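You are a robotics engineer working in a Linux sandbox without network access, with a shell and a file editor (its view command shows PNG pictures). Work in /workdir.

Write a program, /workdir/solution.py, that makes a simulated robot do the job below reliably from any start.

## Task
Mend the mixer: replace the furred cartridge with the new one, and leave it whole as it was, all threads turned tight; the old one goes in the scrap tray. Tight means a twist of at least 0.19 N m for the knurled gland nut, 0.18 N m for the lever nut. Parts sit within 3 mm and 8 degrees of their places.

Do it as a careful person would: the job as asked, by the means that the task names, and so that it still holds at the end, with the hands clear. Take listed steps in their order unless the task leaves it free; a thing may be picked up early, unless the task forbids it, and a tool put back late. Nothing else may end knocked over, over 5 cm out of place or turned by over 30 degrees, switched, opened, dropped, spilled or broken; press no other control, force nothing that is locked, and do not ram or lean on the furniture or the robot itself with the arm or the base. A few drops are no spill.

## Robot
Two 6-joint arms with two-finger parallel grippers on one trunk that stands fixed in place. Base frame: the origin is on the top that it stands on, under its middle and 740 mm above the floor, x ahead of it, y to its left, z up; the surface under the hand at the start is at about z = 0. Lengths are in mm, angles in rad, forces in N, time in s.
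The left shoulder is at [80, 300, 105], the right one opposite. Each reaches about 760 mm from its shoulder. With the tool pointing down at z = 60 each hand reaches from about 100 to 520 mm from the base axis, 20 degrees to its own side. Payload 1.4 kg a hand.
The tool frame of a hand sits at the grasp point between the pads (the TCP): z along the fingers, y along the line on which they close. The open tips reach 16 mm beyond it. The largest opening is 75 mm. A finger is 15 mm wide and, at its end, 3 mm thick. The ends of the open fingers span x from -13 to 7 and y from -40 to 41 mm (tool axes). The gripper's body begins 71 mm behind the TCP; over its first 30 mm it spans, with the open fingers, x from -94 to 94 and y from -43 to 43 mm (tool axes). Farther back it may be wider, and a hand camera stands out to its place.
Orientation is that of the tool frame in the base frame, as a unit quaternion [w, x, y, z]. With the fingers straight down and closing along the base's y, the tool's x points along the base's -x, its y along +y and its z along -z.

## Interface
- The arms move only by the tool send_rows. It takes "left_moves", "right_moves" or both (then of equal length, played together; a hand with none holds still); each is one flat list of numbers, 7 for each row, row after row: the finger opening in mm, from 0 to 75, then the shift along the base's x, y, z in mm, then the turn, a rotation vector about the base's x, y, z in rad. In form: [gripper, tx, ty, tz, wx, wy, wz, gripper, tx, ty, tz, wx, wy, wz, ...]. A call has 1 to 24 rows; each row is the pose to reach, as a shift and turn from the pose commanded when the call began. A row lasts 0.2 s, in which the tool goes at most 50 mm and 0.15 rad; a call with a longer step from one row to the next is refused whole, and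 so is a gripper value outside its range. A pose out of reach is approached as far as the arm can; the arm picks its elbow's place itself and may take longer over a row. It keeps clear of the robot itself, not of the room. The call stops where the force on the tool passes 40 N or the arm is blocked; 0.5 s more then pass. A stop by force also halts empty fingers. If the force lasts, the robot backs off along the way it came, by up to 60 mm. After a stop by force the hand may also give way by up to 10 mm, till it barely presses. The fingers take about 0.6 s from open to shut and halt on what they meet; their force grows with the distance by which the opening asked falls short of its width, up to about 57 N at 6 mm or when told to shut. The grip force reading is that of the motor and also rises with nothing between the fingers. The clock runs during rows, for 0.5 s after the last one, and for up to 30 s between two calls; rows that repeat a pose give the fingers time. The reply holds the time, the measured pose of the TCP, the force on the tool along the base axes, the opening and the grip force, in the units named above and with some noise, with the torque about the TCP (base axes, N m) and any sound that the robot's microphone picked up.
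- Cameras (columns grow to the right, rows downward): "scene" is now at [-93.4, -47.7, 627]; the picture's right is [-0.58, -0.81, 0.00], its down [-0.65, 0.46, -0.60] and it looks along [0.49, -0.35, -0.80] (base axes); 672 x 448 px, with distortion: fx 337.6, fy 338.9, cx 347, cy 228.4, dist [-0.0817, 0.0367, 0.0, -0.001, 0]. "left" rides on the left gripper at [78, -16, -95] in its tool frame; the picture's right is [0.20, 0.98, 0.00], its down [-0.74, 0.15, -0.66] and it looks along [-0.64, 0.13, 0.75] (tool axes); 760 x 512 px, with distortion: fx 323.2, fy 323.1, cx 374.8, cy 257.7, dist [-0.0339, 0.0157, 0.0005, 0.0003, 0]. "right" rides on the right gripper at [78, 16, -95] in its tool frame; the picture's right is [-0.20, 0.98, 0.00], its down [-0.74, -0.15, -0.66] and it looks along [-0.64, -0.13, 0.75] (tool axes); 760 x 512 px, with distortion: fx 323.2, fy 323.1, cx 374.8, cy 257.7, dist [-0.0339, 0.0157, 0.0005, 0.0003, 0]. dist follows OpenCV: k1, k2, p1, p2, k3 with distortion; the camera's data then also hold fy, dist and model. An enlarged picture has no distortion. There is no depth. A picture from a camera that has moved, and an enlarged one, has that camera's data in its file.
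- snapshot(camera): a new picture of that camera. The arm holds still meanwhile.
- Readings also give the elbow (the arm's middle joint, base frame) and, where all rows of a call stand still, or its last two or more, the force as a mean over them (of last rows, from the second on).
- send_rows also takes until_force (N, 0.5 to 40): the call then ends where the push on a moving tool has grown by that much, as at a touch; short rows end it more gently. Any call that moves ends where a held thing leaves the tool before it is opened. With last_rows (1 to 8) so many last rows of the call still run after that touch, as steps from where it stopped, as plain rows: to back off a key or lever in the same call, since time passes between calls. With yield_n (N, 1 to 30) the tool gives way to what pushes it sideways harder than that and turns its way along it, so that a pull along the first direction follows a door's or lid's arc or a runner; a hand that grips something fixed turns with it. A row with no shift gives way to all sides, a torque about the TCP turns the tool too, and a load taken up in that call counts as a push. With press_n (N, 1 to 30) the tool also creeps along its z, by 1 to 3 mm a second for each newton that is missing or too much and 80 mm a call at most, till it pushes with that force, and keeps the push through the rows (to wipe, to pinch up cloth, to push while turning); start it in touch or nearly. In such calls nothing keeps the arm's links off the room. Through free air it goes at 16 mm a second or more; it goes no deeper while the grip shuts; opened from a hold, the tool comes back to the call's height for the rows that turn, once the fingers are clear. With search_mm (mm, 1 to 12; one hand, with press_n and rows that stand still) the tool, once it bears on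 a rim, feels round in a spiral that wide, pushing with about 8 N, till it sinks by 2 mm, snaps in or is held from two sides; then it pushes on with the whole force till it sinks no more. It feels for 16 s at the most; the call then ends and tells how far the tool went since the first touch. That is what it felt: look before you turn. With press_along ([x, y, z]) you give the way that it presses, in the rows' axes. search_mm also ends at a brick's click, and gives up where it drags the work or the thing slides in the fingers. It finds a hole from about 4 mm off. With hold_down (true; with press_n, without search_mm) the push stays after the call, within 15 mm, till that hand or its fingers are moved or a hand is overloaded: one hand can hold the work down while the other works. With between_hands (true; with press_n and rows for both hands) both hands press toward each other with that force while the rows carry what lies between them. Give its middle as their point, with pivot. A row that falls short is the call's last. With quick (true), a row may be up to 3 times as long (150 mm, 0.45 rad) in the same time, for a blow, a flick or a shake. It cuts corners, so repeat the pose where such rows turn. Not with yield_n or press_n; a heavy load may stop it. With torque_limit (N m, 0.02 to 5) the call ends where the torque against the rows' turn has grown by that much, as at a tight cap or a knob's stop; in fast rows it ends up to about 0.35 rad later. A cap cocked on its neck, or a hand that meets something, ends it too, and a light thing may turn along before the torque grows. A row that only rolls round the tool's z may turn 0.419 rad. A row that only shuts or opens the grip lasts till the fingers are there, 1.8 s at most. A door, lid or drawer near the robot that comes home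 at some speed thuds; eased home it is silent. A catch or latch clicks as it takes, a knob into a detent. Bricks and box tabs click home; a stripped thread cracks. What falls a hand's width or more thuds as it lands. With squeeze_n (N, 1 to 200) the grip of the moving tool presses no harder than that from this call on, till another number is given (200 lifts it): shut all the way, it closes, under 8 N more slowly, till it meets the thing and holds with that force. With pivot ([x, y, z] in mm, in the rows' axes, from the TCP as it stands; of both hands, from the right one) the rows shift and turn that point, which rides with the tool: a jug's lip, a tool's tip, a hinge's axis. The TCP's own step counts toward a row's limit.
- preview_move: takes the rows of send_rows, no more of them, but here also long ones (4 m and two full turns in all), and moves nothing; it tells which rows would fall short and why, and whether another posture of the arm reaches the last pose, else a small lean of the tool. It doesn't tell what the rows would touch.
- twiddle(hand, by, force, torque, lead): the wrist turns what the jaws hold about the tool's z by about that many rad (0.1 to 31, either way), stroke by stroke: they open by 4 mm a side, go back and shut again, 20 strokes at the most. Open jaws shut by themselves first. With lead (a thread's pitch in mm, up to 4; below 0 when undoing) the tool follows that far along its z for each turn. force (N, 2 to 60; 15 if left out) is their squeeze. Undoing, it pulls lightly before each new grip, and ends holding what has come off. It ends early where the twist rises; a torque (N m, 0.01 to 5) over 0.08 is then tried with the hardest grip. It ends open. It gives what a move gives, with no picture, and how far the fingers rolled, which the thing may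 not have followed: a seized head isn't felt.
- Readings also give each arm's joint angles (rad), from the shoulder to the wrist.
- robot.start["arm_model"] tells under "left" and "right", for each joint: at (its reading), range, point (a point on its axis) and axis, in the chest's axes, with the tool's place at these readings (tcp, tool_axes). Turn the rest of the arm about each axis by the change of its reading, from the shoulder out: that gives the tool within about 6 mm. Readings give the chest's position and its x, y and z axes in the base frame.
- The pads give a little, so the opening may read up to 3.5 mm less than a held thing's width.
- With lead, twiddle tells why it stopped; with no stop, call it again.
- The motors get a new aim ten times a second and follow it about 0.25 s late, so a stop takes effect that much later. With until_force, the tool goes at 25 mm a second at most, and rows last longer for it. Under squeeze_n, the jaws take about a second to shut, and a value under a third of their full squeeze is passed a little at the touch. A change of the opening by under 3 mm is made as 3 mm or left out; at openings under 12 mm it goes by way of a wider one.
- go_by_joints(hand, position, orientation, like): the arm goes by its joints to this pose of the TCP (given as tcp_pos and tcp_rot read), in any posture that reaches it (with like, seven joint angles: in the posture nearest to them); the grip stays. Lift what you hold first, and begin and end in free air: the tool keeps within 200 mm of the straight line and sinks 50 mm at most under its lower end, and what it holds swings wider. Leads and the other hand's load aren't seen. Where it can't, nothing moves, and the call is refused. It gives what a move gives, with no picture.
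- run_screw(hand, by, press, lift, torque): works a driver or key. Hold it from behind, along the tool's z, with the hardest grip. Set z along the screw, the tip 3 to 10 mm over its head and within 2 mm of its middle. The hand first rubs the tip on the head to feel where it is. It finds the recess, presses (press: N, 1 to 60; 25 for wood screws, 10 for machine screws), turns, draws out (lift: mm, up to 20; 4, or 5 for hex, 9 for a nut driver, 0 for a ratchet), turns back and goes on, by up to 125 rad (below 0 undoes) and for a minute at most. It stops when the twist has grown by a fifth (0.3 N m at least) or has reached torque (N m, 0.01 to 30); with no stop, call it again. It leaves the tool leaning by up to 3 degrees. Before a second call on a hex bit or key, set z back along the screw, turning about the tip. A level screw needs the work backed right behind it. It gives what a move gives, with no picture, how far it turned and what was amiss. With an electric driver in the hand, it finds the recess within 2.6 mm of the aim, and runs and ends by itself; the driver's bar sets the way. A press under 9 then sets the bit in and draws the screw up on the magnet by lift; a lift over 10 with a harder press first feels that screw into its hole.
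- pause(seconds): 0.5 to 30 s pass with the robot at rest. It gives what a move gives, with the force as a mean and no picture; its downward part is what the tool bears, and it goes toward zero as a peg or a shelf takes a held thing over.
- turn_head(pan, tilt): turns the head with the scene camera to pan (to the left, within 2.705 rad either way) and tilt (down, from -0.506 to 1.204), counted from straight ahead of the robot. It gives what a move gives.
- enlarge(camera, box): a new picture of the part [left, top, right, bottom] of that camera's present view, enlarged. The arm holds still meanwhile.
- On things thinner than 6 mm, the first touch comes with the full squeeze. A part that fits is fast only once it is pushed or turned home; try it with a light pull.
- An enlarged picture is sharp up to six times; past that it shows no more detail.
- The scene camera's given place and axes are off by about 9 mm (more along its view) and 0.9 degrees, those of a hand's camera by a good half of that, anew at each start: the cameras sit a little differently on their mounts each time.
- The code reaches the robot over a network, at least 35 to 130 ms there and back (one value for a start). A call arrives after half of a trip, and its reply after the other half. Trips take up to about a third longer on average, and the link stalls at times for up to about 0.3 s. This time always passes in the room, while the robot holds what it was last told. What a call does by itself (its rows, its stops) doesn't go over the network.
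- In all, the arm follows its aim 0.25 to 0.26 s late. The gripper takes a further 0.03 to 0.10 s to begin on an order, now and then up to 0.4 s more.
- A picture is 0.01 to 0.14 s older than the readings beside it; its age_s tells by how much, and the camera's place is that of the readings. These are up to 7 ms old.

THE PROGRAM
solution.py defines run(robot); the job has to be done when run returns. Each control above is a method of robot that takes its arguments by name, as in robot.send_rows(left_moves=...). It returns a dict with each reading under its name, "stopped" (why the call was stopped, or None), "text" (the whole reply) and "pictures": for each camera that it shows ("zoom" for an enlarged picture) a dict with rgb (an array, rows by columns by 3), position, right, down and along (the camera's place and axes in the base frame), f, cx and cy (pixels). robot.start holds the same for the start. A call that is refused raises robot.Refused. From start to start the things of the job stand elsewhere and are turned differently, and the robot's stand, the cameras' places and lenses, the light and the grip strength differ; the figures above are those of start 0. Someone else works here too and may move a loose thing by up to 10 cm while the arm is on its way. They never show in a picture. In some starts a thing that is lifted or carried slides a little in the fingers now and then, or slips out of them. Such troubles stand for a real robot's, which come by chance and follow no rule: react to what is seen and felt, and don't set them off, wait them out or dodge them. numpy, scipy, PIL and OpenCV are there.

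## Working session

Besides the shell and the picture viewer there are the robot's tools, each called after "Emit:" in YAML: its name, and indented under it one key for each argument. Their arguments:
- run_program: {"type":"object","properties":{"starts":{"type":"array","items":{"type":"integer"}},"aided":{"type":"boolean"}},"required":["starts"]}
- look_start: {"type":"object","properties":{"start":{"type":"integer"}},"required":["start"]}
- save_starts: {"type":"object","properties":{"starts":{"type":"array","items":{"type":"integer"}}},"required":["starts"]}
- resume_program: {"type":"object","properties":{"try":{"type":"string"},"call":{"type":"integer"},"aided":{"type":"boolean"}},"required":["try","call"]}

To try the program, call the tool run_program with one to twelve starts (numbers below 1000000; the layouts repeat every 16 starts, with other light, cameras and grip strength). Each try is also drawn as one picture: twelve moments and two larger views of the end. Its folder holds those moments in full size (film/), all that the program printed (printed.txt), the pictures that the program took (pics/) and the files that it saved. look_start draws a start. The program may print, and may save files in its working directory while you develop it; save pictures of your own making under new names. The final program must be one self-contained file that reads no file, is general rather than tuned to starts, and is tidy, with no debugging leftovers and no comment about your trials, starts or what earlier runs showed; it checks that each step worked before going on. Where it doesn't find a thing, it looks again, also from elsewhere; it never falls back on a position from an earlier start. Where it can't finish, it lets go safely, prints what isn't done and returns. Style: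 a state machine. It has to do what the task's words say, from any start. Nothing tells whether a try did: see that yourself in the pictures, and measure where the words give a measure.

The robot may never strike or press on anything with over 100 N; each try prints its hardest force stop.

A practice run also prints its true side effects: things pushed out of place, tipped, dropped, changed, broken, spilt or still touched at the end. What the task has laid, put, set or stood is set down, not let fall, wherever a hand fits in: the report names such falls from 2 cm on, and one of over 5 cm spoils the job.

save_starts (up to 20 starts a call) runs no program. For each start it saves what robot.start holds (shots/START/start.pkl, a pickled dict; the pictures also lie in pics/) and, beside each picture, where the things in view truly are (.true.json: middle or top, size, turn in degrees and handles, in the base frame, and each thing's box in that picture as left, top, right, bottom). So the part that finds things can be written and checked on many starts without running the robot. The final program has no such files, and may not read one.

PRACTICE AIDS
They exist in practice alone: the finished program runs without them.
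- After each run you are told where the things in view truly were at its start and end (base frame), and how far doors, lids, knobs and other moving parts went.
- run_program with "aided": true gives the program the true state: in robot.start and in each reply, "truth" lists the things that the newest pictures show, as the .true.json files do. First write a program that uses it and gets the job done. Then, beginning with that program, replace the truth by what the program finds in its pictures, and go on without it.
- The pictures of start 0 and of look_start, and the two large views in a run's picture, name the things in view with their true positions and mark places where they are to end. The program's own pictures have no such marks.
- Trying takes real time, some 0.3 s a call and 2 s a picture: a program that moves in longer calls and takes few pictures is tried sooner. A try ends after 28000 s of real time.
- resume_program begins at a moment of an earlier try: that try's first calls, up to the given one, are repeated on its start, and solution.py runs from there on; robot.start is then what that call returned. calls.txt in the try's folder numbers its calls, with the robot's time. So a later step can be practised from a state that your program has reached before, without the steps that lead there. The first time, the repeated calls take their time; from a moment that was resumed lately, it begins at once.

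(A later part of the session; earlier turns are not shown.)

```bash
s=s.replace("def _st0(a","wrapm(Arm,'see_point',lambda a,r,v,s,p: print('  [%d] point'%REC[0].n,s-p,'err',a.error[:6]*57.3,a.error[6:12]))\ndef _st0(a")
s=s.replace("print('  [%d] settle'%REC[0].n,r,","print('  [%d] settle'%REC[0].n,")
s=s.replace("STATES='make_way calibrate survey undo take_off park scrap fetch fit tighten finish'","STATES='make_way calibrate survey take_hold undo pull_off park scrap fetch fit tighten finish recover hunt give_up'")
s=s.replace("    try: j.run()","    j.chores=[getattr(j,c.__name__) for c in j.chores]\n    try: j.run()")
s=s.replace("def run(robot):","""_TI=Trouble.__init__
def _ti(s,*a):
    _TI(s,*a); say('[%d] TROUBLE'%REC[0].n,str(a[0])[:90],[f.name for f in traceback.extract_stack() if f.name not in('new','run','<module>','_ti')][-5:])
Trouble.__init__=_ti
MOST_TROUBLES=4
def run(robot):""")
s=s.replace("say('end [%d] %.0fs cpu %.0f'%(r.n,r.clock,time.process_time()))","say('end',TRACE[-1].strip()[:200])")
open('dev/w.py','w').write(s)
s=open('dev/harness.py').read()
s=s.replace("s.clock=r.get('clock',0)","s.clock=r.get('clock',getattr(s,'clock',0))")
open('dev/harness.py','w').write(s)

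s=open('dev/mock.py').read()
s=s.replace("Job.check_seat=lambda s,p:None;","Job.check_seat=lambda s:s.decide; Job.find_tray=FT; S.standing=lambda v,t,p,*a:Sighting(p,0,0);")
s=s.replace("n=s.stack[-1]; s.tight.add(n);","n=s.stack[-1]; n.tight=True; m,p=s.choose_grasp(n); s.let_go(n); s.swing(n,m,p);")
s=s.replace("s.grip=s.arm.pose().inverse()@upright(part.pose)","s.grip=s.arm.pose().inverse()@part.pose")
s=s.replace("SURVEY=Job.survey;","def FT(s):\n    t=s.vantage(s.tray.pose.p,130,100); s.travel(t)\nSURVEY=Job.survey;")
s=s.replace("""    try: j.run()
    except Trouble as e:
        out.append('TROUBLE %s'%e)
        if verbose: traceback.print_exc()
""","""    j.chores=[getattr(j,n) for n in ('find_mixer','make_way','calibrate','survey')]; st=j.decide
    try:
        while st: st=st()
    except Trouble as e:
        out.append('TROUBLE %s %s'%(e,[f.name for f in traceback.extract_tb(e.__traceback__)][1:]))
""")
open('dev/mock.py','w').write(s)
E
dev/build.sh dev/w.py; (python3 dev/mock.py 0 1 2 3 4 5 6 7 > /tmp/a.txt 2>&1 &) ; python3 dev/mock.py 8 9 10 11 12 13 14 15 > /tmp/b.txt 2>&1; sleep 8; cat /tmp/a.txt /tmp/b.txt | cut -c1-420
```

```text
Traceback (most recent call last):
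  File "/workdir/dev/mock.py", line 65, in <module>
    for i in (map(int,sys.argv[1:]) if sys.argv[1:] else range(16)): go(i,len(sys.argv)>1)
                                                                     ~~^^^^^^^^^^^^^^^^^^^
  File "/workdir/dev/mock.py", line 56, in go
    while st: st=st()
                 ~~^^
  File "/workdir/dev/S.py", line 1265, in find_mixer
    view = self.look_at_scene()
  File "/workdir/dev/S.py", line 1526, in look_at_scene
    view = self.scene.take(None, points, margin=20)
  File "/workdir/dev/S.py", line 780, in take
    view = View(picture or self.link.call('snapshot', camera=self.name)['pictures'][self.name])
                           ~~~~~~~~~~~~~~^^^^^^^^^^^^^^^^^^^^^^^^^^^^^^
  File "/workdir/dev/S.py", line 757, in call
    return getattr(self.robot, name)(**arguments)
           ~~~~~~~~~~~~~~~~~~~~~~~~~^^^^^^^^^^^^^
  File "/workdir/dev/mock.py", line 11, in snapshot
    def snapshot(s,camera): return {'pictures':{camera:st['pictures'][camera]}}
                                                       ~~^^^^^^^^^^^^
TypeError: 'method' object is not subscriptable
Traceback (most recent call last):
  File "/workdir/dev/mock.py", line 65, in <module>
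    for i in (map(int,sys.argv[1:]) if sys.argv[1:] else range(16)): go(i,len(sys.argv)>1)
                                                                     ~~^^^^^^^^^^^^^^^^^^^
  File "/workdir/dev/mock.py", line 56, in go
    while st: st=st()
                 ~~^^
  File "/workdir/dev/S.py", line 1265, in find_mixer
    view = self.look_at_scene()
  File "/workdir/dev/S.py", line 1526, in look_at_scene
    view = self.scene.take(None, points, margin=20)
  File "/workdir/dev/S.py", line 780, in take
    view = View(picture or self.link.call('snapshot', camera=self.name)['pictures'][self.name])
                           ~~~~~~~~~~~~~~^^^^^^^^^^^^^^^^^^^^^^^^^^^^^^
  File "/workdir/dev/S.py", line 757, in call
    return getattr(self.robot, name)(**arguments)
           ~~~~~~~~~~~~~~~~~~~~~~~~~^^^^^^^^^^^^^
  File "/workdir/dev/mock.py", line 11, in snapshot
    def snapshot(s,camera): return {'pictures':{camera:st['pictures'][camera]}}
                                                       ~~^^^^^^^^^^^^
TypeError: 'method' object is not subscriptable
```

```bash
cd /workdir; ls; ls dev src; wc -l src/*.py; cat dev/mock.py; cat dev/build.sh; cat dev/w.py
```

```text
dev
pics
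runs
shots
solution.py
src
start0
dev:
L.py
S.py
am0.py
an1.py
an2.py
an3.py
an4.py
an5.py
an6.py
ba0.py
ba004.pkl
build.sh
cam.py
e1.py
e10.py
e11.py
e12.py
e13.py
e2.py
e3.py
e4.py
e5.py
e6.py
e7.py
e8.py
e9.py
edge.py
fing0.py
fing1.py
fr.py
fr2.py
fr3.py
harness.py
kin.py
kin0.py
lg.py
lib0.py
lib1.py
mock.py
mock2.py
mont.py
old_c_arm.py
ov.py
plot.py
src_v1
t1.py
t2.py
t3.py
t4.py
t5.py
t6.py
t7.py
tq.py
tr.sh
w.py
x0.py

src:
a_geom.py
b_vision.py
c_things.py
d_arm.py
e_room.py
f_sight.py
g_job.py
z_main.py
  183 src/a_geom.py
  280 src/b_vision.py
  277 src/c_things.py
  291 src/d_arm.py
   96 src/e_room.py
   70 src/f_sight.py
  695 src/g_job.py
    4 src/z_main.py
 1896 total
import sys; sys.path.insert(0,'dev')
import S
from S import *
import json,traceback,builtins
from builtins import print
def go(i,verbose=False,draw=None):
    st=pickle.load(open('shots/%d/start.pkl'%i,'rb')); tr={}
    for c in ('left','right','scene'): tr.update({t['name']:t for t in json.load(open('shots/%d/pics/000_%s.true.json'%(i,c)))['things'] if 'centre' in t})
    class R:
        start=st; Refused=KeyError
        def snapshot(s,camera): return {'pictures':{camera:st['pictures'][camera]}}
        def enlarge(s,camera,box): return {'pictures':{'zoom':st['pictures'][camera]}}
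    j=Job(R()); log=[]; out=[]
    def follow(a,path,*x,**k): a.q=path[-1]; a.width=a.opening if not j.held else j.held.width; log.append(len(path))
    Arm.follow=follow
    def settle(a,g,*x,**k): a.q=a.reach(g)
    Arm.settle=settle; Arm.bear=lambda *a,**k:None
    def grip(a,o,s=None): a.opening=o; a.width=o; return o
    Arm.grip=grip; Arm.see_fingers=lambda a:True; Arm.see_board=lambda *a:True
    Job.see_board=lambda s:True; Job.check_hold=lambda s:None; Job.check_seat=lambda s:s.decide; Job.find_tray=FT; S.standing=lambda v,t,p,*a:Sighting(p,0,0); Job.find=lambda *a,**k:True
    def close_on(s,part):
        s.arm.width=part.width; s.arm.opening=0; s.grip=s.arm.pose().inverse()@part.pose
        t=s.arm.pose(); y=heading(t); d='%s(%.1f %.1f)'%(part.name[:3],wrap(y-s.arm.azimuth(t.p)),-np.arcsin(t.R[:2,2]@turn_z(y)[:2,0]))
        if sys._getframe(1).f_code.co_name!='regrip': out.append(d)
    Job.close_on=close_on
    def tighten(s):
        n=s.stack[-1]; n.tight=True; m,p=s.choose_grasp(n); s.let_go(n); s.swing(n,m,p); s.let_go(n); s.back_off(n); return s.decide
    Job.tighten=tighten
    def tp(n): t=tr[n]; return Pose(t['centre'][:2]+[0],turn_z(np.radians(t['yaw']+90)))
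    survey=SURVEY
    def spot(s,views,thing,*a,**k):
        n={'bottle':'body wash bottle'}.get(thing.name,thing.name)
        if thing is s.leaflet: thing.pose=tp(n)@Pose([-96.5,0,0])
        elif n in tr: thing.pose=tp(n)
        return True
    Job.spot=spot
    def sv(s):
        r=survey(s); cells=s.free_mat[0]; b=s.mixer.pose.inverse()(cells)
        ok=np.min([t.distance(cells+8*UP) for t in s.room.standing([s.room.table])],0)
        ok=np.minimum(ok,np.maximum(60-s.leaflet.pose.inverse()(cells)[:,0],0)); ok=np.minimum(ok,(cells@s.mixer.pose.R[:,0])+(150 if abs(s.mixer.pose.yaw)>.4 else 120))
        for h in SIDE: ok=np.minimum(ok,Box((-40,40),(-104,104),(-9,9)).distance(cells-arm_base(h)))
        s.free_mat=cells,ok; return r
    Job.survey=sv
    def sd(s,place):
        SD(s,place); out.append('->(%d,%d)'%tuple(place.p[:2]))
    Job.set_down=sd
    def arc(s,*a):
        r=ARC(s,*a)
        if sys._getframe(1).f_code.co_name=='undo': out.append('arc%.1f'%(r[1]-r[0]))
        return r
    Job.arc=arc
    S.print=lambda *a,**k:None
    t=time.time()
    j.chores=[getattr(j,n) for n in ('find_mixer','make_way','calibrate','survey')]; st=j.decide
    try:
        while st: st=st()
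    except Trouble as e:
        out.append('TROUBLE %s %s'%(e,[f.name for f in traceback.extract_tb(e.__traceback__)][1:]))
    print(i,j.arm.hand,'%.1fs'%(time.time()-t),' '.join(out))
    return j
def FT(s):
    t=s.vantage(s.tray.pose.p,130,100); s.travel(t)
SURVEY=Job.survey; SD=Job.set_down; ARC=Job.arc
if __name__=='__main__':
    for i in (map(int,sys.argv[1:]) if sys.argv[1:] else range(16)): go(i,len(sys.argv)>1)
#!/bin/sh
# usage: [STATE=file BASE=n] build.sh files...
cd /workdir; cat src/[a-y]_*.py dev/harness.py > dev/S.py; cat dev/S.py "$@" > solution.py
if [ -n "$STATE" ]; then echo "STATE='$(base64 -w0 $STATE)'" >> solution.py; else echo "STATE=None" >> solution.py; fi
echo "BASE=${BASE:-0}" >> solution.py


def wrapm(cls,name,after=None,before=None):
    old=getattr(cls,name)
    def new(s,*a,**k):
        if before: before(s,*a,**k)
        r=old(s,*a,**k)
        if after: after(s,r,*a,**k)
        return r
    new.__name__=name; setattr(cls,name,new)
LAST={}
def _look(a,v,*x,**k):
    LAST['view']=v; LAST['n']=REC[0].n; save_view('v%04d'%REC[0].n,v)
wrapm(Arm,'look',_look)
wrapm(Job,'look_at_scene',lambda j,v,*a,**k: save_view('s%04d'%REC[0].n,v))
def _sight(th,r,view,pose,spread,reaches,others=()): LAST['sight']=(th,r,view,others); LAST.setdefault('all',[]).append((th,r,view,others,pose))
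wrapm(Thing,'sight',_sight)
def shot(tag,th,r,view,others):
    cv2.imwrite('o%04d_%s.jpg'%(LAST['n'],tag),overlay(view,th,r.pose,others,'%d %s %s e%.2f c%.2f'%(LAST['n'],tag,th.name,r.edges,r.colours)))
TN={'lever':'mixer lever','red ring':'scald stop ring','gland nut':'knurled gland nut','white ring':'pressure ring'}
def tru(j,part,pose):
    t=REC[0].truth.get(TN.get(part.name,part.name)); m=REC[0].truth.get('_board')
    if not t or m is None: return ''
    c=j.mixer.pose(m.inverse()(t['centre'])); mine=pose(part.corners.min(0)/2+part.corners.max(0)/2)
    return 'TRUE d%s yaw %.1f tilt %s'%(mine-c,deg(wrap(pose.yaw-(np.radians(t['yaw']+90)-m.yaw+j.mixer.pose.yaw),part.period or 1e-6)),t['tilt'])
def _find(j,r,part,*a,**k):
    th,s,v,o=LAST['sight']; shot('find',th,s,v,o)
    print('  [%d] find'%REC[0].n,part.name,r,s.pose.p,'yaw %.1f e%.2f c%.2f'%(deg(part.pose.yaw),s.edges,s.colours),tru(j,part,part.pose))
wrapm(Job,'find',_find)
def _hold0(j,*a,**k): LAST['grip']=j.grip
def _hold(j,r,*a,**k):
    th,s,v,o=LAST['sight']; shot('hold',th,r,v,o); T=j.arm.pose(); ax=turn_z(heading(T)); P=T@j.grip; d=(P@Pose(UP*th.hold)).minus(T@LAST['grip']@Pose(UP*th.hold))
    print('  [%d] hold'%REC[0].n,th.name,'moved',np.r_[d[:3]@ax,d[3:]@ax]*D,'e%.2f w%.1f'%(r.edges,j.arm.width),tru(j,th,P))
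wrapm(Job,'check_hold',_hold,_hold0)
def _seat0(j,*a): LAST['all']=[]
def _seat(j,r):
    d={th.name:(th,s,v,o) for th,s,v,o,_ in LAST['all']}
    for i,x in enumerate(d.values()): shot('seat%d'%i,*x)
wrapm(Job,'check_seat',_seat,_seat0)
def _sb0(a,*x,**k): LAST['p']=a.pose()@Pose(PINCH)
wrapm(Arm,'see_board',lambda a,r,*x,**k: print('  [%d] board'%REC[0].n,r,(a.pose()@Pose(PINCH)).minus(LAST['p'])*D),_sb0)
wrapm(Arm,'see_point',lambda a,r,v,s,p: print('  [%d] point'%REC[0].n,s-p,'err',a.error[:6]*57.3,a.error[6:12]))
def _st0(a,*x,**k): LAST['n0']=REC[0].n
wrapm(Arm,'settle',lambda a,r,goal,*x,**k: print('  [%d] settle'%REC[0].n,REC[0].n-LAST['n0'],(a.pose()@Pose(PINCH)).minus(goal@Pose(PINCH))*D),_st0)
wrapm(Arm,'grip',lambda a,r,o,*x,**k: print('  [%d] grip %.0f -> %.1f'%(REC[0].n,o,a.width),a.pinch(),'F',a.force,'T',a.torque))
def pose_out(P): return None if P is None else (P.p,P.R)
_TI=Trouble.__init__
def _ti(s,*a):
    _TI(s,*a); say('[%d] TROUBLE'%REC[0].n,str(a[0])[:90],[f.name for f in traceback.extract_stack() if f.name not in('new','run','<module>','_ti')][-5:])
Trouble.__init__=_ti
MOST_TROUBLES=4
def run(robot):
    r=Rec(robot); j=Job(r); t=r.truth.get('chrome sleeve')
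    if t: r.truth['_board']=Pose(t['centre'][:2]+[0],turn_z(np.radians(t['yaw']+90)))
    for name in STATES:
        def before(j,*a,name=name,**k):
            LAST['all']=[]
            print('[%d] %.0fs == %s'%(r.n,r.clock,name),j.held and j.held.name or '',[p.name[:3] for p in j.stack][-1:]); flush()
        wrapm(Job,name,None,before)
    j.chores=[getattr(j,c.__name__) for c in j.chores]
    try: j.run()
    except Exception as e:
        say('[%d] %.0fs EXC'%(r.n,r.clock),repr(e),[f.name for f in traceback.extract_tb(e.__traceback__) if f.name!='new'][2:],traceback.extract_tb(e.__traceback__)[-1].lineno); print(traceback.format_exc())
        try: j.arm.look(); j.look_at_scene()
        except Exception: pass
    finally: r.save()
    say('end',TRACE[-1].strip()[:200])
STATES='make_way calibrate survey take_hold undo pull_off park scrap fetch fit tighten finish recover hunt give_up'.split()
```

```bash
cd /workdir; cat src/g_job.py
```

```text
# ---------------------------------------------------------------- the job

TOP = 123.0          # height of the cartridge's stud when it is seated
PITCHES = (-0.2, -0.3, -0.1, -0.4, -0.5, -0.6, -0.75, -0.9)
ROLLS = np.arange(-1.8, 1.81, 0.2)
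TIGHT = 0.29         # N m, beyond the wrist's own friction
MOST_TROUBLES = 14


class Job:
    """The state machine. Each state is a method that returns the next one."""

    def __init__(self, robot):
        self.link = Link(robot)
        self.arms = [Arm(self.link, hand) for hand in SIDE]
        self.scene = Eye(self.link, 'scene')
        self.mixer, self.tray, self.leaflet, self.bottle = mixer_body(), scrap_tray(), leaflet(), bottle()
        *parts, self.new = mixer_parts()
        self.old = parts[-1]
        self.stack = parts[::-1]
        self.wanted = [self.new] + self.stack[1:]
        self.room = Room()
        self.room.things += [self.mixer, self.tray, self.leaflet, self.bottle, self.new, *parts]
        self.chores = [self.find_mixer, self.make_way, self.calibrate, self.survey]
        self.arm = self.free_mat = self.held = self.grip = self.lost = None
        self.scrapped = self.askew = self.fumbled = False
        self.troubles = 0

    def run(self):
        state = self.decide
        while state:
            try:
                state = state()
            except Trouble as trouble:
                print(f'{state.__name__}: {trouble}')
                self.troubles += 1
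                state = self.recover if self.troubles < MOST_TROUBLES else self.give_up

    def decide(self):
        """Chooses the next state from where the parts are."""
        if self.chores:
            return self.chores[0]
        if self.held is self.old and not self.fumbled:
            return self.scrap
        if self.held:
            return self.fit if self.scrapped and not self.fumbled else self.park
        if self.lost:
            return self.hunt
        if self.undoing() or (self.stack and self.stack[-1].pitch and not self.stack[-1].tight):
            return self.take_hold
        return self.finish if self.scrapped and self.stack == self.wanted else self.fetch

    def undoing(self):
        return self.askew or self.old in self.stack

    def chore_done(self):
        self.chores.pop(0)
        return self.decide

    # States that prepare.

    def find_mixer(self):
        for pan, tilt in (None, None), (0, 0.95), (-0.6, 0.95), (0.6, 0.95):
            if tilt:
                self.link.call('turn_head', pan=pan, tilt=tilt)
            view = self.look_at_scene()
            board = board_in_scene(view, self.mixer)
            if board:
                break
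        else:
            raise Trouble('the mixer was not found')
        self.mixer.pose = board = sharpen_board(self.look_at_scene(board(BOARD_CORNERS)), board)
        for part in self.stack:
            part.pose = board.raised(part.seat)
        self.spot([view], self.leaflet, 0.3, 7.0, board.yaw + np.arange(-0.7, 0.7, 0.03))
        self.spot([view], self.tray, 0.4, 5.0)
        self.spot([view], self.new, 0.2, 4.0, [0])
        self.spot([view], self.bottle, 0.2, 6.0)
        self.arm = min(self.arms, key=self.awkwardness)
        return self.chore_done

    def make_way(self):
        """Folds the idle arm away."""
        idle = next(arm for arm in self.arms if arm is not self.arm)

        def merit(tool):
            return min(self.room.clearance(idle, [tool], 75), 60) + 0.3 * min(np.linalg.norm(tool.p - self.mixer.pose.p), 420)

        yaws = SIDE[idle.hand] * np.arange(0, 1.7, 0.2)
        tool = max((hand_at(arm_base(idle.hand) + turn_z(yaw) @ vec(215, 0, 200), yaw, -0.25) for yaw in yaws), key=merit)
        idle.follow(self.room.route(idle, idle.reach(tool), 75))
        self.room.things.append(fixture('idle arm', Balls(idle.balls() + [0, 0, 0, 15])))
        return self.chore_done

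    def calibrate(self):
        """Learns where the hand truly is from its fingers, the board and the lever nut, seen from several sides."""
        arm, board, nut, fingers, views = self.arm, self.mixer.pose, self.stack[-1], False, 0
        for roll, height in (0, 185), (-0.8, 172), (-1.5, 162), (0, 160), (0.8, 172), (1.5, 162):
            tool = self.vantage(board.p, height, 100, roll)
            if not tool:
                continue
            self.travel(tool, 75)
            fingers = fingers or arm.see_fingers()
            view, seems = arm.look(), None
            if not views:
                yaws = board.yaw + np.arange(-0.2, 0.2, 0.03)
                seems = self.mixer.scan([view], board.p, 90, yaws=yaws, count=1)[0][1]
            if arm.see_board(view, board, seems):
                views += 1
                seen = standing(view, nut, nut.pose, (), 5.0)
                if seen.sure:
                    arm.see_point(view, seen.pose(UP * nut.hold), nut.pose(UP * nut.hold))
        if not fingers or views < 2:
            raise Trouble('the hand camera could not be calibrated')
        shift = arm.error[6:9] * [1, 1, 0]
        arm.error[6:9] -= shift
        for thing in self.mixer, self.tray, self.leaflet, self.bottle, self.new, *self.stack:
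            thing.pose = thing.pose and thing.pose.moved(-shift)
        return self.chore_done

    def survey(self):
        """Looks over the table for the tray, the new cartridge and free places."""
        arm, views = self.arm, []
        base, ahead = arm_base(arm.hand), arm.azimuth(self.mixer.pose.p)
        for aside in (-0.3, 0.6, 1.5):
            yaw = ahead + SIDE[arm.hand] * aside
            tool = hand_at(base + turn_z(yaw) @ vec(215, 0, 190), yaw, -0.22)
            if self.room.clearance(arm, [tool], 75) > 15:
                self.travel(tool, 75)
                views.append(arm.look())
        views.append(self.look_at_scene())
        for thing, least, step, yaws in (self.tray, 0.4, 4.0, None), (self.new, 0.2, 3.0, [0]), (self.bottle, 0.3, 5.0, None):
            self.spot(views[:-1], thing, least, step, yaws) or self.spot(views[-1:], thing, least, step, yaws)
        if not (self.tray.pose and self.new.pose):
            raise Trouble('the scrap tray or the new cartridge was not found')
        ticks = np.arange(-480, 481, 6.0)
        cells = (base + block(ticks, ticks, (0,))).reshape(len(ticks), -1, 3)
        mat = np.any([view.shows(view.pixels(cells)) & is_mat(view.colours(view.pixels(cells))) for view in views], axis=0)
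        if self.leaflet.pose:
            mat &= self.leaflet.pose.inverse()(cells)[..., 0] < 60
        mat = cv2.medianBlur(mat.astype(np.uint8), 3)
        self.free_mat = cells[::2, ::2].reshape(-1, 3), 6 * cv2.distanceTransform(mat, cv2.DIST_L2, 5)[::2, ::2].ravel()
        return self.chore_done

    # States that take the mixer apart.

    def take_hold(self):
        """Grips the top part of the mixer."""
        part = self.stack[-1]
        self.approach(part, *self.choose_grasp(part, self.tray_places() if part is self.old else ()))
        self.close_on(part)
        if not part.pitch:
            return self.pull_off
        return self.undo if self.undoing() else self.tighten

    def undo(self):
        """Unscrews a nut in strokes, of which the last ends where the hand can rise; a light pull tells if it is free."""
        nut = self.stack[-1]
        middle, pitch = self.choose_grasp(nut)
        low, high = self.arc(nut, pitch, middle)
        nut.tight = False
        for _ in range(10):
            left = max(nut.wound + 1.2, 0) - (middle - self.facing(nut))
            strokes = np.ceil(left / (high - low))
            for _ in range(int(strokes)):
                self.screw(nut, high, -1.0)
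                self.regrip(nut, high - left / strokes, pitch)
            self.screw(nut, middle, -1.0)
            if self.pull(nut, 6):
                return self.lift_clear
            self.regrip(nut, low, pitch)
        raise Trouble(f'the {nut.name} does not come off')

    def pull_off(self):
        part = self.stack[-1]
        if not self.pull(part, 34):
            raise Trouble(f'the {part.name} is stuck')
        return self.lift_clear

    def lift_clear(self):
        part = self.held
        self.askew = False
        clear = Pose(self.seat(part).p + UP * self.clear_height(part), upright(self.held_pose()).R)
        self.arm.slide(clear @ self.grip.inverse(), 8)
        self.check_hold()
        return self.decide

    def park(self):
        self.set_down(self.parking_place(self.held))
        self.fumbled = False
        return self.decide

    def scrap(self):
        self.find_tray()
        self.set_down(self.place_for(self.tray_places(), [self.tray]))
        self.scrapped = True
        return self.decide

    # States that put it together.

    def fetch(self):
        """Takes up the part that is due from the table."""
        part = self.wanted[len(self.stack)] if self.scrapped else self.old
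        self.locate(part)
        self.approach(part, *self.choose_grasp(part, [self.seat(part)] if self.scrapped else self.tray_places()))
        self.close_on(part)
        self.take_up(part)
        self.arm.rise(25)
        self.check_hold()
        return self.decide

    def fit(self):
        arm, part = self.arm, self.held
        seat = self.place_for([self.seat(part)], [self.mixer, *self.stack])
        self.travel((seat @ self.grip.inverse()).raised(self.clear_height(part)))
        self.see_board()
        self.check_hold()
        arm.settle((seat @ self.grip.inverse()).raised(self.clear_height(part)), 1.5, 3)
        for gate in part.gates:
            self.pass_gate(seat, gate)
        if part.pitch:
            arm.slide((seat @ self.grip.inverse()).raised(3 * part.pitch - 3), 4)
        else:
            self.press_home(seat)
        part.pose = Pose(np.r_[seat.p[:2], self.held_pose().p[2]], seat.R)
        self.held, arm.burden, part.wound = None, 0.0, 0.0
        self.stack.append(part)
        if part.pitch:
            return self.start_thread
        self.let_go(part)
        self.back_off(part)
        return self.check_seat

    def start_thread(self):
        """Turns the nut back on its thread's start, so that the first stroke forward is a long one."""
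        nut = self.stack[-1]
        self.screw(nut, self.arc(nut, pitch_of(self.arm.pose()), self.facing(nut))[1], -1.0, 0.0)
        nut.wound = 0.0
        return self.tighten

    def tighten(self):
        """Screws a nut on in steps that shorten as the twist grows."""
        arm, nut = self.arm, self.stack[-1]
        middle, pitch = self.choose_grasp(nut)
        low, high = self.arc(nut, pitch_of(arm.pose()), self.facing(nut))
        drag, twist, before = [0.06], 0.0, 0.0
        while twist < TIGHT or before < 0.5 * TIGHT:
            if nut.wound > THREAD + 4 * np.pi:
                self.askew, nut.wound = True, 0.0
                raise Trouble(f'the {nut.name} does not get tight')
            step = np.clip(0.8 * (TIGHT - twist), 0.05, 0.25)
            if self.facing(nut) - step < low:
                low, high = self.arc(nut, pitch, middle)
                self.regrip(nut, high, pitch)
            self.screw(nut, self.facing(nut) - step, -2.0)
            before, twist = twist, arm.torque[2] - np.median(drag)
            print('%.2f:%.2f:%.1f' % (nut.wound, arm.torque[2], arm.pinch()[2] - nut.hold - nut.seat), end=' ')
            if twist < 0.1:
                drag.append(arm.torque[2])
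        nut.tight = True
        self.let_go(nut)
        self.swing(nut, middle, pitch)
        self.back_off(nut)
        return self.check_seat

    def check_seat(self):
        """Sees from above that the top part sits at its height, and where the spindle stands."""
        part = self.stack[-1]
        self.see_board()
        view = self.arm.look(self.mixer.pose(drum(34, part.seat, max(TOP, part.seat + part.height), 8)))
        seen = standing(view, part, part.pose, self.near(part), 3.0, 0.07)
        spindle = standing(view, self.new, self.new.pose, self.near(self.new), 2.5, 0.07)
        if spindle.sure and abs(spindle.pose.p[2] - self.new.seat) < 2.5:
            self.new.pose = upright(spindle.pose)
        print('seat', part.name, seen.pose.minus(self.mixer.pose.raised(part.seat)) * [1, 1, 1, 57, 57, 57], '%.2f' % seen.edges,
              'spindle', spindle.pose.minus(self.mixer.pose.raised(34)) * [1, 1, 1, 57, 57, 57], '%.2f' % spindle.edges)
        if seen.sure:
            part.pose = upright(seen.pose)
        if part.pose.p[2] > part.seat + 2.5:
            self.askew, part.tight = True, False
            raise Trouble(f'the {part.name} is not home')
        return self.decide

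    def finish(self):
        self.stand_clear()
        print('The mixer is mended.')

    # States for when a step has not worked.

    def recover(self):
        """Takes the strain off the hand and draws it back; a part that it still holds is put down and gripped anew."""
        arm, part = self.arm, self.held
        if not arm:
            return self.decide
        arm.bear()
        if part and arm.width < part.width - 6:
            part.pose, self.lost, self.held = self.held_pose(), part, None
        self.fumbled = bool(self.held)
        if not self.held:
            arm.burden = 0.0
            arm.grip(max(arm.opening, arm.width + 18))
        self.withdraw()
        return self.decide

    def hunt(self):
        raise Trouble(f'the {self.lost.name} is lost')

    def give_up(self):
        """Lets go safely and tells what is left to do."""
        try:
            if self.held:
                self.withdraw()
                self.park()
            if self.arm:
                self.arm.grip(75)
                self.withdraw()
        except Trouble as trouble:
            print(f'give_up: {trouble}')
        left = ['the furred cartridge is not in the tray'] * (not self.scrapped)
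        left += [f'the {part.name} is not fitted' for part in self.wanted if part not in self.stack]
        left += [f'the {part.name} is not tight' for part in self.stack if not part.tight]
        print('Not done:', '; '.join(left) or 'the last check')

    # Looking.

    def look_at_scene(self, points=None):
        view = self.scene.take(None, points, margin=20)
        for arm in self.arms:
            cover_balls(view, arm.balls(), 8)
        return view

    def look_past_held(self):
        view = self.arm.look()
        if self.held:
            view.cover(self.held_pose()(self.held.corners), 3)
        return view

    def spot(self, views, thing, least, step, yaws=None):
        """Notes where a thing is, by its colours, if the views show it."""
        score, pose = thing.scan(views, vec(300, -50), 680, step, yaws=yaws, count=1)[0]
        if score > least:
            thing.pose = pose
        return score > least

    def vantage(self, point, height, extent, roll=0.0):
        """A free pose from which the hand's camera sees the table so far round this point, or as much as it can."""
        yaw, best = self.arm.azimuth(point) + roll, max(extent - 65 + 0.23 * height, 0)
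< truncated lines 350-396 >
... tool = self.vantage(self.tray.pose.p, height, 100, roll)
            if tool:
                self.travel(tool)
                score, pose = self.tray.scan([self.look_past_held()], self.tray.pose.p, 160, 3.0, count=1)[0]
                print('tray %.2f' % score, pose.p - self.tray.pose.p)
                if score > 0.35:
                    self.tray.pose = pose
                    return
        raise Trouble('the scrap tray was not found')

    def see_board(self):
        return self.arm.see_board(self.look_past_held(), self.mixer.pose)

    def check_hold(self):
        """Sees how the held part lies in the fingers."""
        arm, part = self.arm, self.held
        if arm.width < part.width - 6:
            raise Trouble(f'the {part.name} slipped out')
        view = arm.look(self.held_pose()(part.corners), margin=24)
        tool, pose = arm.pose(), self.held_pose()
        axes = turn_z(heading(tool))
        shifts = square_of_shifts(7, 1, axes.T[[0, 2]])
        swept = part.sweep(view, [pose.swung(axes[:, 1] * lean, tool(PINCH)) for lean in np.arange(-0.42, 0.43, 0.06)], shifts)
        spread = doubt((1.5, 0.5, 1.5), (0.01, 0.03), 0.04 if part.period else 0.001, axes)
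        kept, moved = (part.sight(view, start, spread, (1.5, 1, 0.6, 0.4), self.stack) for start in (pose, swept))
        seen = moved if moved.edges > kept.edges + 0.08 else kept
        if seen.edges > 0.4:
            self.grip = tool.inverse() @ seen.pose
        if part.period == np.pi:
            print('ribs %.1f' % rib_evidence(view, part, self.held_pose()))
        return seen

    # Choosing.

    def awkwardness(self, arm):
        base = arm_base(arm.hand)
        cost = abs(np.linalg.norm(self.mixer.pose.p - base) - 330)
        cost += sum(0.5 * max(np.linalg.norm(thing.pose.p - base) - 480, 0) for thing in (self.tray, self.new) if thing.pose)
        return cost + (100 if self.leaflet.pose and self.leaflet.distance(base) < 200 else 0)

    def seat(self, part):
        """Where a part belongs; what goes on the spindle goes where the spindle is."""
        board = self.mixer.pose
        if part is self.new or part.pitch > 1 or self.new not in self.stack:
            return board.raised(part.seat)
        axis = self.new.pose([0, 0, part.seat - self.new.seat])
        return Pose([*axis[:2], part.seat], turn_z(board.yaw + part.period / (2 * np.pi) * wrap(self.new.pose.yaw - board.yaw, np.pi)))

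    def tray_places(self):
        middle = self.tray.pose.p * [1, 1, 0] + 4 * UP
        return [Pose(middle + self.tray.pose.R @ shift) for shift in [np.zeros(3), *block((-20, 20), (-20, 20), (0,))]]

    def clear_height(self, part):
        """How far a part rises from its seat to be clear of what is left of the mixer."""
        return 10 + (56 if part.period == np.pi else TOP) - part.seat

    def choose_hand(self, part, places, grip, but):
        """The merit of the best way to set a part, held so, at one of these places, and the part's pose then."""
        on_mixer = self.mixer in but
        rises = (0, self.clear_height(part)) if on_mixer else (0, 45, 90)
        facing, options = heading(grip.inverse()), []
        for index, place in enumerate(places):
            ahead = self.arm.azimuth(place.p)
            if on_mixer and part.period:
                yaws = place.yaw + np.arange(0, 2 * np.pi - 0.1, part.period)
            else:
                yaws = ahead + ROLLS - facing
            options += [(4 * abs(wrap(yaw + facing - ahead)) + 3 * (index > 0), Pose(place.p, turn_z(yaw))) for yaw in yaws]

        def clearance(pose):
            tool = pose @ grip.inverse()
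            return self.room.clearance(self.arm, [tool.raised(rise) for rise in rises], part.opening, [part, *but], 0.03)

        return best_option(options, clearance)

    def place_for(self, places, but):
        pose = self.choose_hand(self.held, places, self.grip, but)[1]
        if not pose:
            raise Trouble(f'the {self.held.name}, as it is held, cannot be brought to its place')
        return pose

    def choose_grasp(self, part, places=()):
        """The yaw and pitch for taking a part so that it can be lifted clear and, if possible, set at one of these places."""
        on_mixer = part in self.stack
        but = [self.mixer, *self.stack] if on_mixer else [part]
        rise = max(self.clear_height(part) * on_mixer, self.hover_height(part) - part.pose.p[2] - part.hold, 30)
        pinch = part.pose(UP * part.hold)
        ahead = self.arm.azimuth(pinch)
        rolls = wrap(part.pose.yaw - ahead + vec(0, np.pi)) if part.period > np.pi else ROLLS
        lean = self.turning_pitch(part) if part.pitch and on_mixer else PITCHES[0]
        options = [(4 * abs(roll) + 25 * abs(pitch - lean), (ahead + roll, pitch)) for roll in rolls for pitch in PITCHES]

        def clearance(grasp):
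            tool = hand_at(pinch, *grasp)
            here = self.room.clearance(self.arm, [tool, tool.raised(rise)], part.opening, but)
            if here < 0 or not places:
                return here
            there = [self.tray] if part is self.old else [self.mixer, *self.stack]
            return min(here, self.choose_hand(part, places, tool.inverse() @ part.pose, there)[0] + 3)

        grasp = best_option(options, clearance)[1]
        if not (grasp or places):
            raise Trouble(f'the hand cannot get at the {part.name}')
        return grasp or self.choose_grasp(part)

    def arc(self, nut, pitch, yaw):
        """The range of yaws round this one in which the hand can turn a nut."""
        pinch, ends = self.mixer.pose(UP * (nut.seat + nut.hold)), [yaw, yaw]
        for i, step in enumerate((-0.1, 0.1)):
            while abs(ends[i] - self.arm.azimuth(pinch)) < 2.5 and 15 < self.room.clearance(
                    self.arm, [hand_at(pinch + UP * dz, ends[i] + step, pitch) for dz in (-1, 5)], nut.opening, [self.mixer, *self.stack], 0.08):
                ends[i] += step
        return ends

    def turning_pitch(self, nut):
        """The pitch of the hand that gives long strokes at a nut."""
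        ahead = self.arm.azimuth(self.mixer.pose.p)
        return max((-0.2, -0.3, -0.4), key=lambda pitch: np.ptp(self.arc(nut, pitch, ahead)) + 3 * pitch)

    def parking_place(self, part):
        """A free place on the mat, near the mixer and well apart from everything else."""
        cells, free = self.free_mat
        middle = part.corners.mean(0) * [1, 1, 0] * (part.period > np.pi)
        radius = np.linalg.norm((part.corners - middle)[:, :2], axis=1).max()
        out = np.linalg.norm(cells - arm_base(self.arm.hand), axis=1)
        gap = np.min([thing.distance(cells + 8 * UP) - 25 * (thing in (self.new, self.bottle, self.room.post))
                      for thing in self.room.standing([self.room.table])], axis=0) - radius
        cost = np.linalg.norm(cells - self.mixer.pose.p, axis=1) + 4 * np.maximum(55 - gap, 0)
        cost += 2 * np.maximum(np.abs(out - 300) - 60, 0) + 4 * np.maximum(130 - cells[:, 0], 0)
        usable = np.flatnonzero((free > radius + 14) & (gap > 22) & (out > 190) & (out < 460))
        for index in usable[np.argsort(cost[usable])][:400:2]:
            yaw = self.arm.azimuth(cells[index]) - heading(self.grip.inverse())
            merit, pose = self.choose_hand(part, [Pose(cells[index] - turn_z(yaw) @ middle)], self.grip, [])
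            if merit > 12:
                return pose
        raise Trouble(f'there is no place for the {part.name}')

    # Moving.

    def held_pose(self):
        return self.arm.pose() @ self.grip

    def load(self):
        return self.held and (self.held, self.grip)

    def span(self):
        return self.arm.width if self.held else 75

    def travel(self, tool, opening=None):
        arm = self.arm
        arm.opening = arm.opening if opening is None else opening
        arm.follow(self.room.route(arm, arm.reach(tool), max(arm.opening, arm.width), self.load()))

    def withdraw(self):
        """Raises the hand, straight as far as it can, till it and what it holds are above the mixer."""
        arm = self.arm
        lowest = self.held_pose().p[2] if self.held else arm.pinch()[2]
        rise = (TOP + 22 if np.linalg.norm((arm.pinch() - self.mixer.pose.p)[:2]) < 60 else 70) - lowest
        for height in np.arange(rise, 0, -8):
            if joint_room(arm.solve(arm.pose().raised(height))) > 0.02:
                return arm.rise(height, 8)

    def stand_clear(self):
        arm = self.arm
        yaw = arm.azimuth(self.mixer.pose.p) + 0.5 * SIDE[arm.hand]
        self.travel(hand_at(arm_base(arm.hand) + turn_z(yaw) @ vec(235, 0, 200), yaw, -0.28), 75)

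    def hover_height(self, part):
        return max(part.pose.p[2] + part.height, TOP * (part in self.stack)) + 16

    def approach(self, part, yaw, pitch):
        """Brings the open fingers round a part, looking at it from above and from close by."""
        arm = self.arm
        self.travel(hand_at(np.r_[part.pose.p[:2], self.hover_height(part)], yaw, pitch), part.opening)
        for close in (False, True):
            if part in self.stack:
                self.see_board()
            elif not self.find(part, reach=6.0):
                raise Trouble(f'the {part.name} is not where it was')
            if part.period > np.pi:
                yaw += wrap(part.pose.yaw - yaw, np.pi)
            tool = hand_at(part.pose(UP * part.hold), yaw, pitch)
            if not close:
                arm.settle(tool.raised(arm.pose().p[2] - tool.p[2]), 2.0, 3)
                arm.slide(tool)
        arm.settle(tool, 0.7)

    def close_on(self, part):
        arm = self.arm
        if abs(arm.grip(0, part.squeeze) - part.width + 1) > 3.5:
            raise Trouble(f'the fingers missed the {part.name}')
        across = arm.pose().R[:, 1]
        self.grip = arm.pose().inverse() @ part.pose.moved(across * (across @ (arm.pinch() - part.pose(UP * part.hold))))

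    def pull(self, part, most):
        """Pulls at the top part, harder by steps up to so many N, and takes it up if it comes."""
        arm, start = self.arm, self.arm.pose()
        push = done = 0.0
        while push <= most:
            arm.slide(start.raised(done + 7), 8, push=push + part.weight)
            gained, done = arm.pose().p[2] - start.p[2] - done, arm.pose().p[2] - start.p[2]
            if gained > 4.5:
                self.take_up(part)
                return True
            push += 3.0 * (gained < 2)
        arm.bear()
        return False

    def take_up(self, part):
        self.held, self.arm.burden, part.pose = part, part.weight, None
        self.stack = [other for other in self.stack if other is not part]

    def facing(self, part, tool=None):
        """The yaw of the hand, counted from the line between the arm's foot and a part."""
        ahead = self.arm.azimuth(part.pose.p)
        return ahead + wrap(heading(tool or self.arm.pose()) - ahead)

    def yaws_to(self, nut, yaw):
        return np.linspace(self.facing(nut), yaw, int(abs(yaw - self.facing(nut)) / 0.1) + 2)[1:]

    def swing(self, nut, yaw, pitch):
        """Swings the open hand round a nut to this yaw."""
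        tools = [hand_at(nut.pose(UP * nut.hold), y, pitch) for y in self.yaws_to(nut, yaw)]
        self.arm.follow([self.arm.reach(tool) for tool in tools], swing=0.24)
        return tools[-1]

    def regrip(self, nut, yaw, pitch):
        self.let_go(nut)
        self.arm.settle(self.swing(nut, yaw, pitch), 1.3, 4)
        self.close_on(nut)

    def screw(self, nut, yaw, push, lead=1.0):
        """Turns the gripped nut till the hand faces this yaw, following its thread."""
        arm, first = self.arm, self.facing(nut)
        angles = self.yaws_to(nut, yaw) - self.facing(nut, nut.pose @ self.grip.inverse())
        poses = [nut.pose.moved(vec(0, 0, max(lead * nut.pitch * angle / (2 * np.pi), nut.seat - nut.pose.p[2]), 0, 0, angle))
                 for angle in angles]
        arm.follow([arm.reach(pose @ self.grip.inverse()) for pose in poses], swing=0.12, push=push)
        nut.pose, nut.wound = poses[-1], nut.wound + first - self.facing(nut)

    def pass_gate(self, seat, gate):
        """Lowers the held part through a narrow place, trying round about if it lands on the rim."""
        arm, part = self.arm, self.held
        for attempt, shift in enumerate([np.zeros(3)] * 2 + list(circle(0.9, 0, 4)) + list(circle(1.8, 0, 5))):
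            arm.slide((seat @ self.grip.inverse()).raised(gate + 4), 8)
            if attempt or gate == part.gates[0]:
                self.see_board()
                self.check_hold()
            tool = (seat @ self.grip.inverse()).moved(shift)
            arm.settle(tool.raised(gate + 3), 0.4)
            arm.rise(tool.p[2] + gate - 5 - arm.pose().p[2], 3)
            print('gate', gate, attempt, '%.1f' % (arm.pose().p[2] - tool.p[2]), arm.pose().minus(tool) * [1, 1, 0, 57, 57, 57], arm.force)
            if arm.pose().p[2] < tool.p[2] + gate - 2:
                return
        raise Trouble(f'the {part.name} does not go on')

    def press_home(self, seat):
        """Presses the held part down, harder by steps, till it is at its seat; the lever needs a firm push."""
        arm, part = self.arm, self.held
        tool = seat @ self.grip.inverse()
        for push in np.arange(0, 33, 4):
            arm.slide(tool.raised(-2), 5, push=-push)
            print('press', push, '%.1f' % (arm.pose().p[2] - tool.p[2]), arm.pose().minus(tool) * [1, 1, 0, 57, 57, 57], arm.force)
            if arm.pose().p[2] < tool.p[2] + 1.0 and (push >= 20 or part.period < 4):
                break

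    def set_down(self, place):
        """Lowers the held part till it stands, and lets go."""
        arm, part = self.arm, self.held
        self.travel((place @ self.grip.inverse()).raised(32 if part is self.old else 20))
        self.check_hold()
        tool = place @ self.grip.inverse()
        arm.slide(tool.raised(6), 8)
        for depth in (3, 7, 11):
            arm.slide(tool.raised(-depth), 4)
            if arm.pose().p[2] > tool.p[2] - depth + 2.5:
                break
        part.pose, self.held = upright(self.held_pose()) @ part.rest, None
        self.let_go(part)
        self.back_off(part)

    def let_go(self, part):
        self.arm.burden = 0.0
        self.arm.bear(rows=1)
        self.arm.grip(part.opening)

    def back_off(self, part):
        self.arm.rise(self.hover_height(part) - 2 - self.arm.pinch()[2])


def best_option(options, clearance, enough=22.0):
    """The merit and the choice of the best pair of a cost and a choice; merit is clearance less cost."""
    best = (-1000.0, None)
    for cost, choice in sorted(options, key=lambda option: option[0]):
        if enough - cost <= best[0]:
            break
        gap = clearance(choice)
        if gap > 2 and min(gap, enough) - cost > best[0]:
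            best = (min(gap, enough) - cost, choice)
    return best
```

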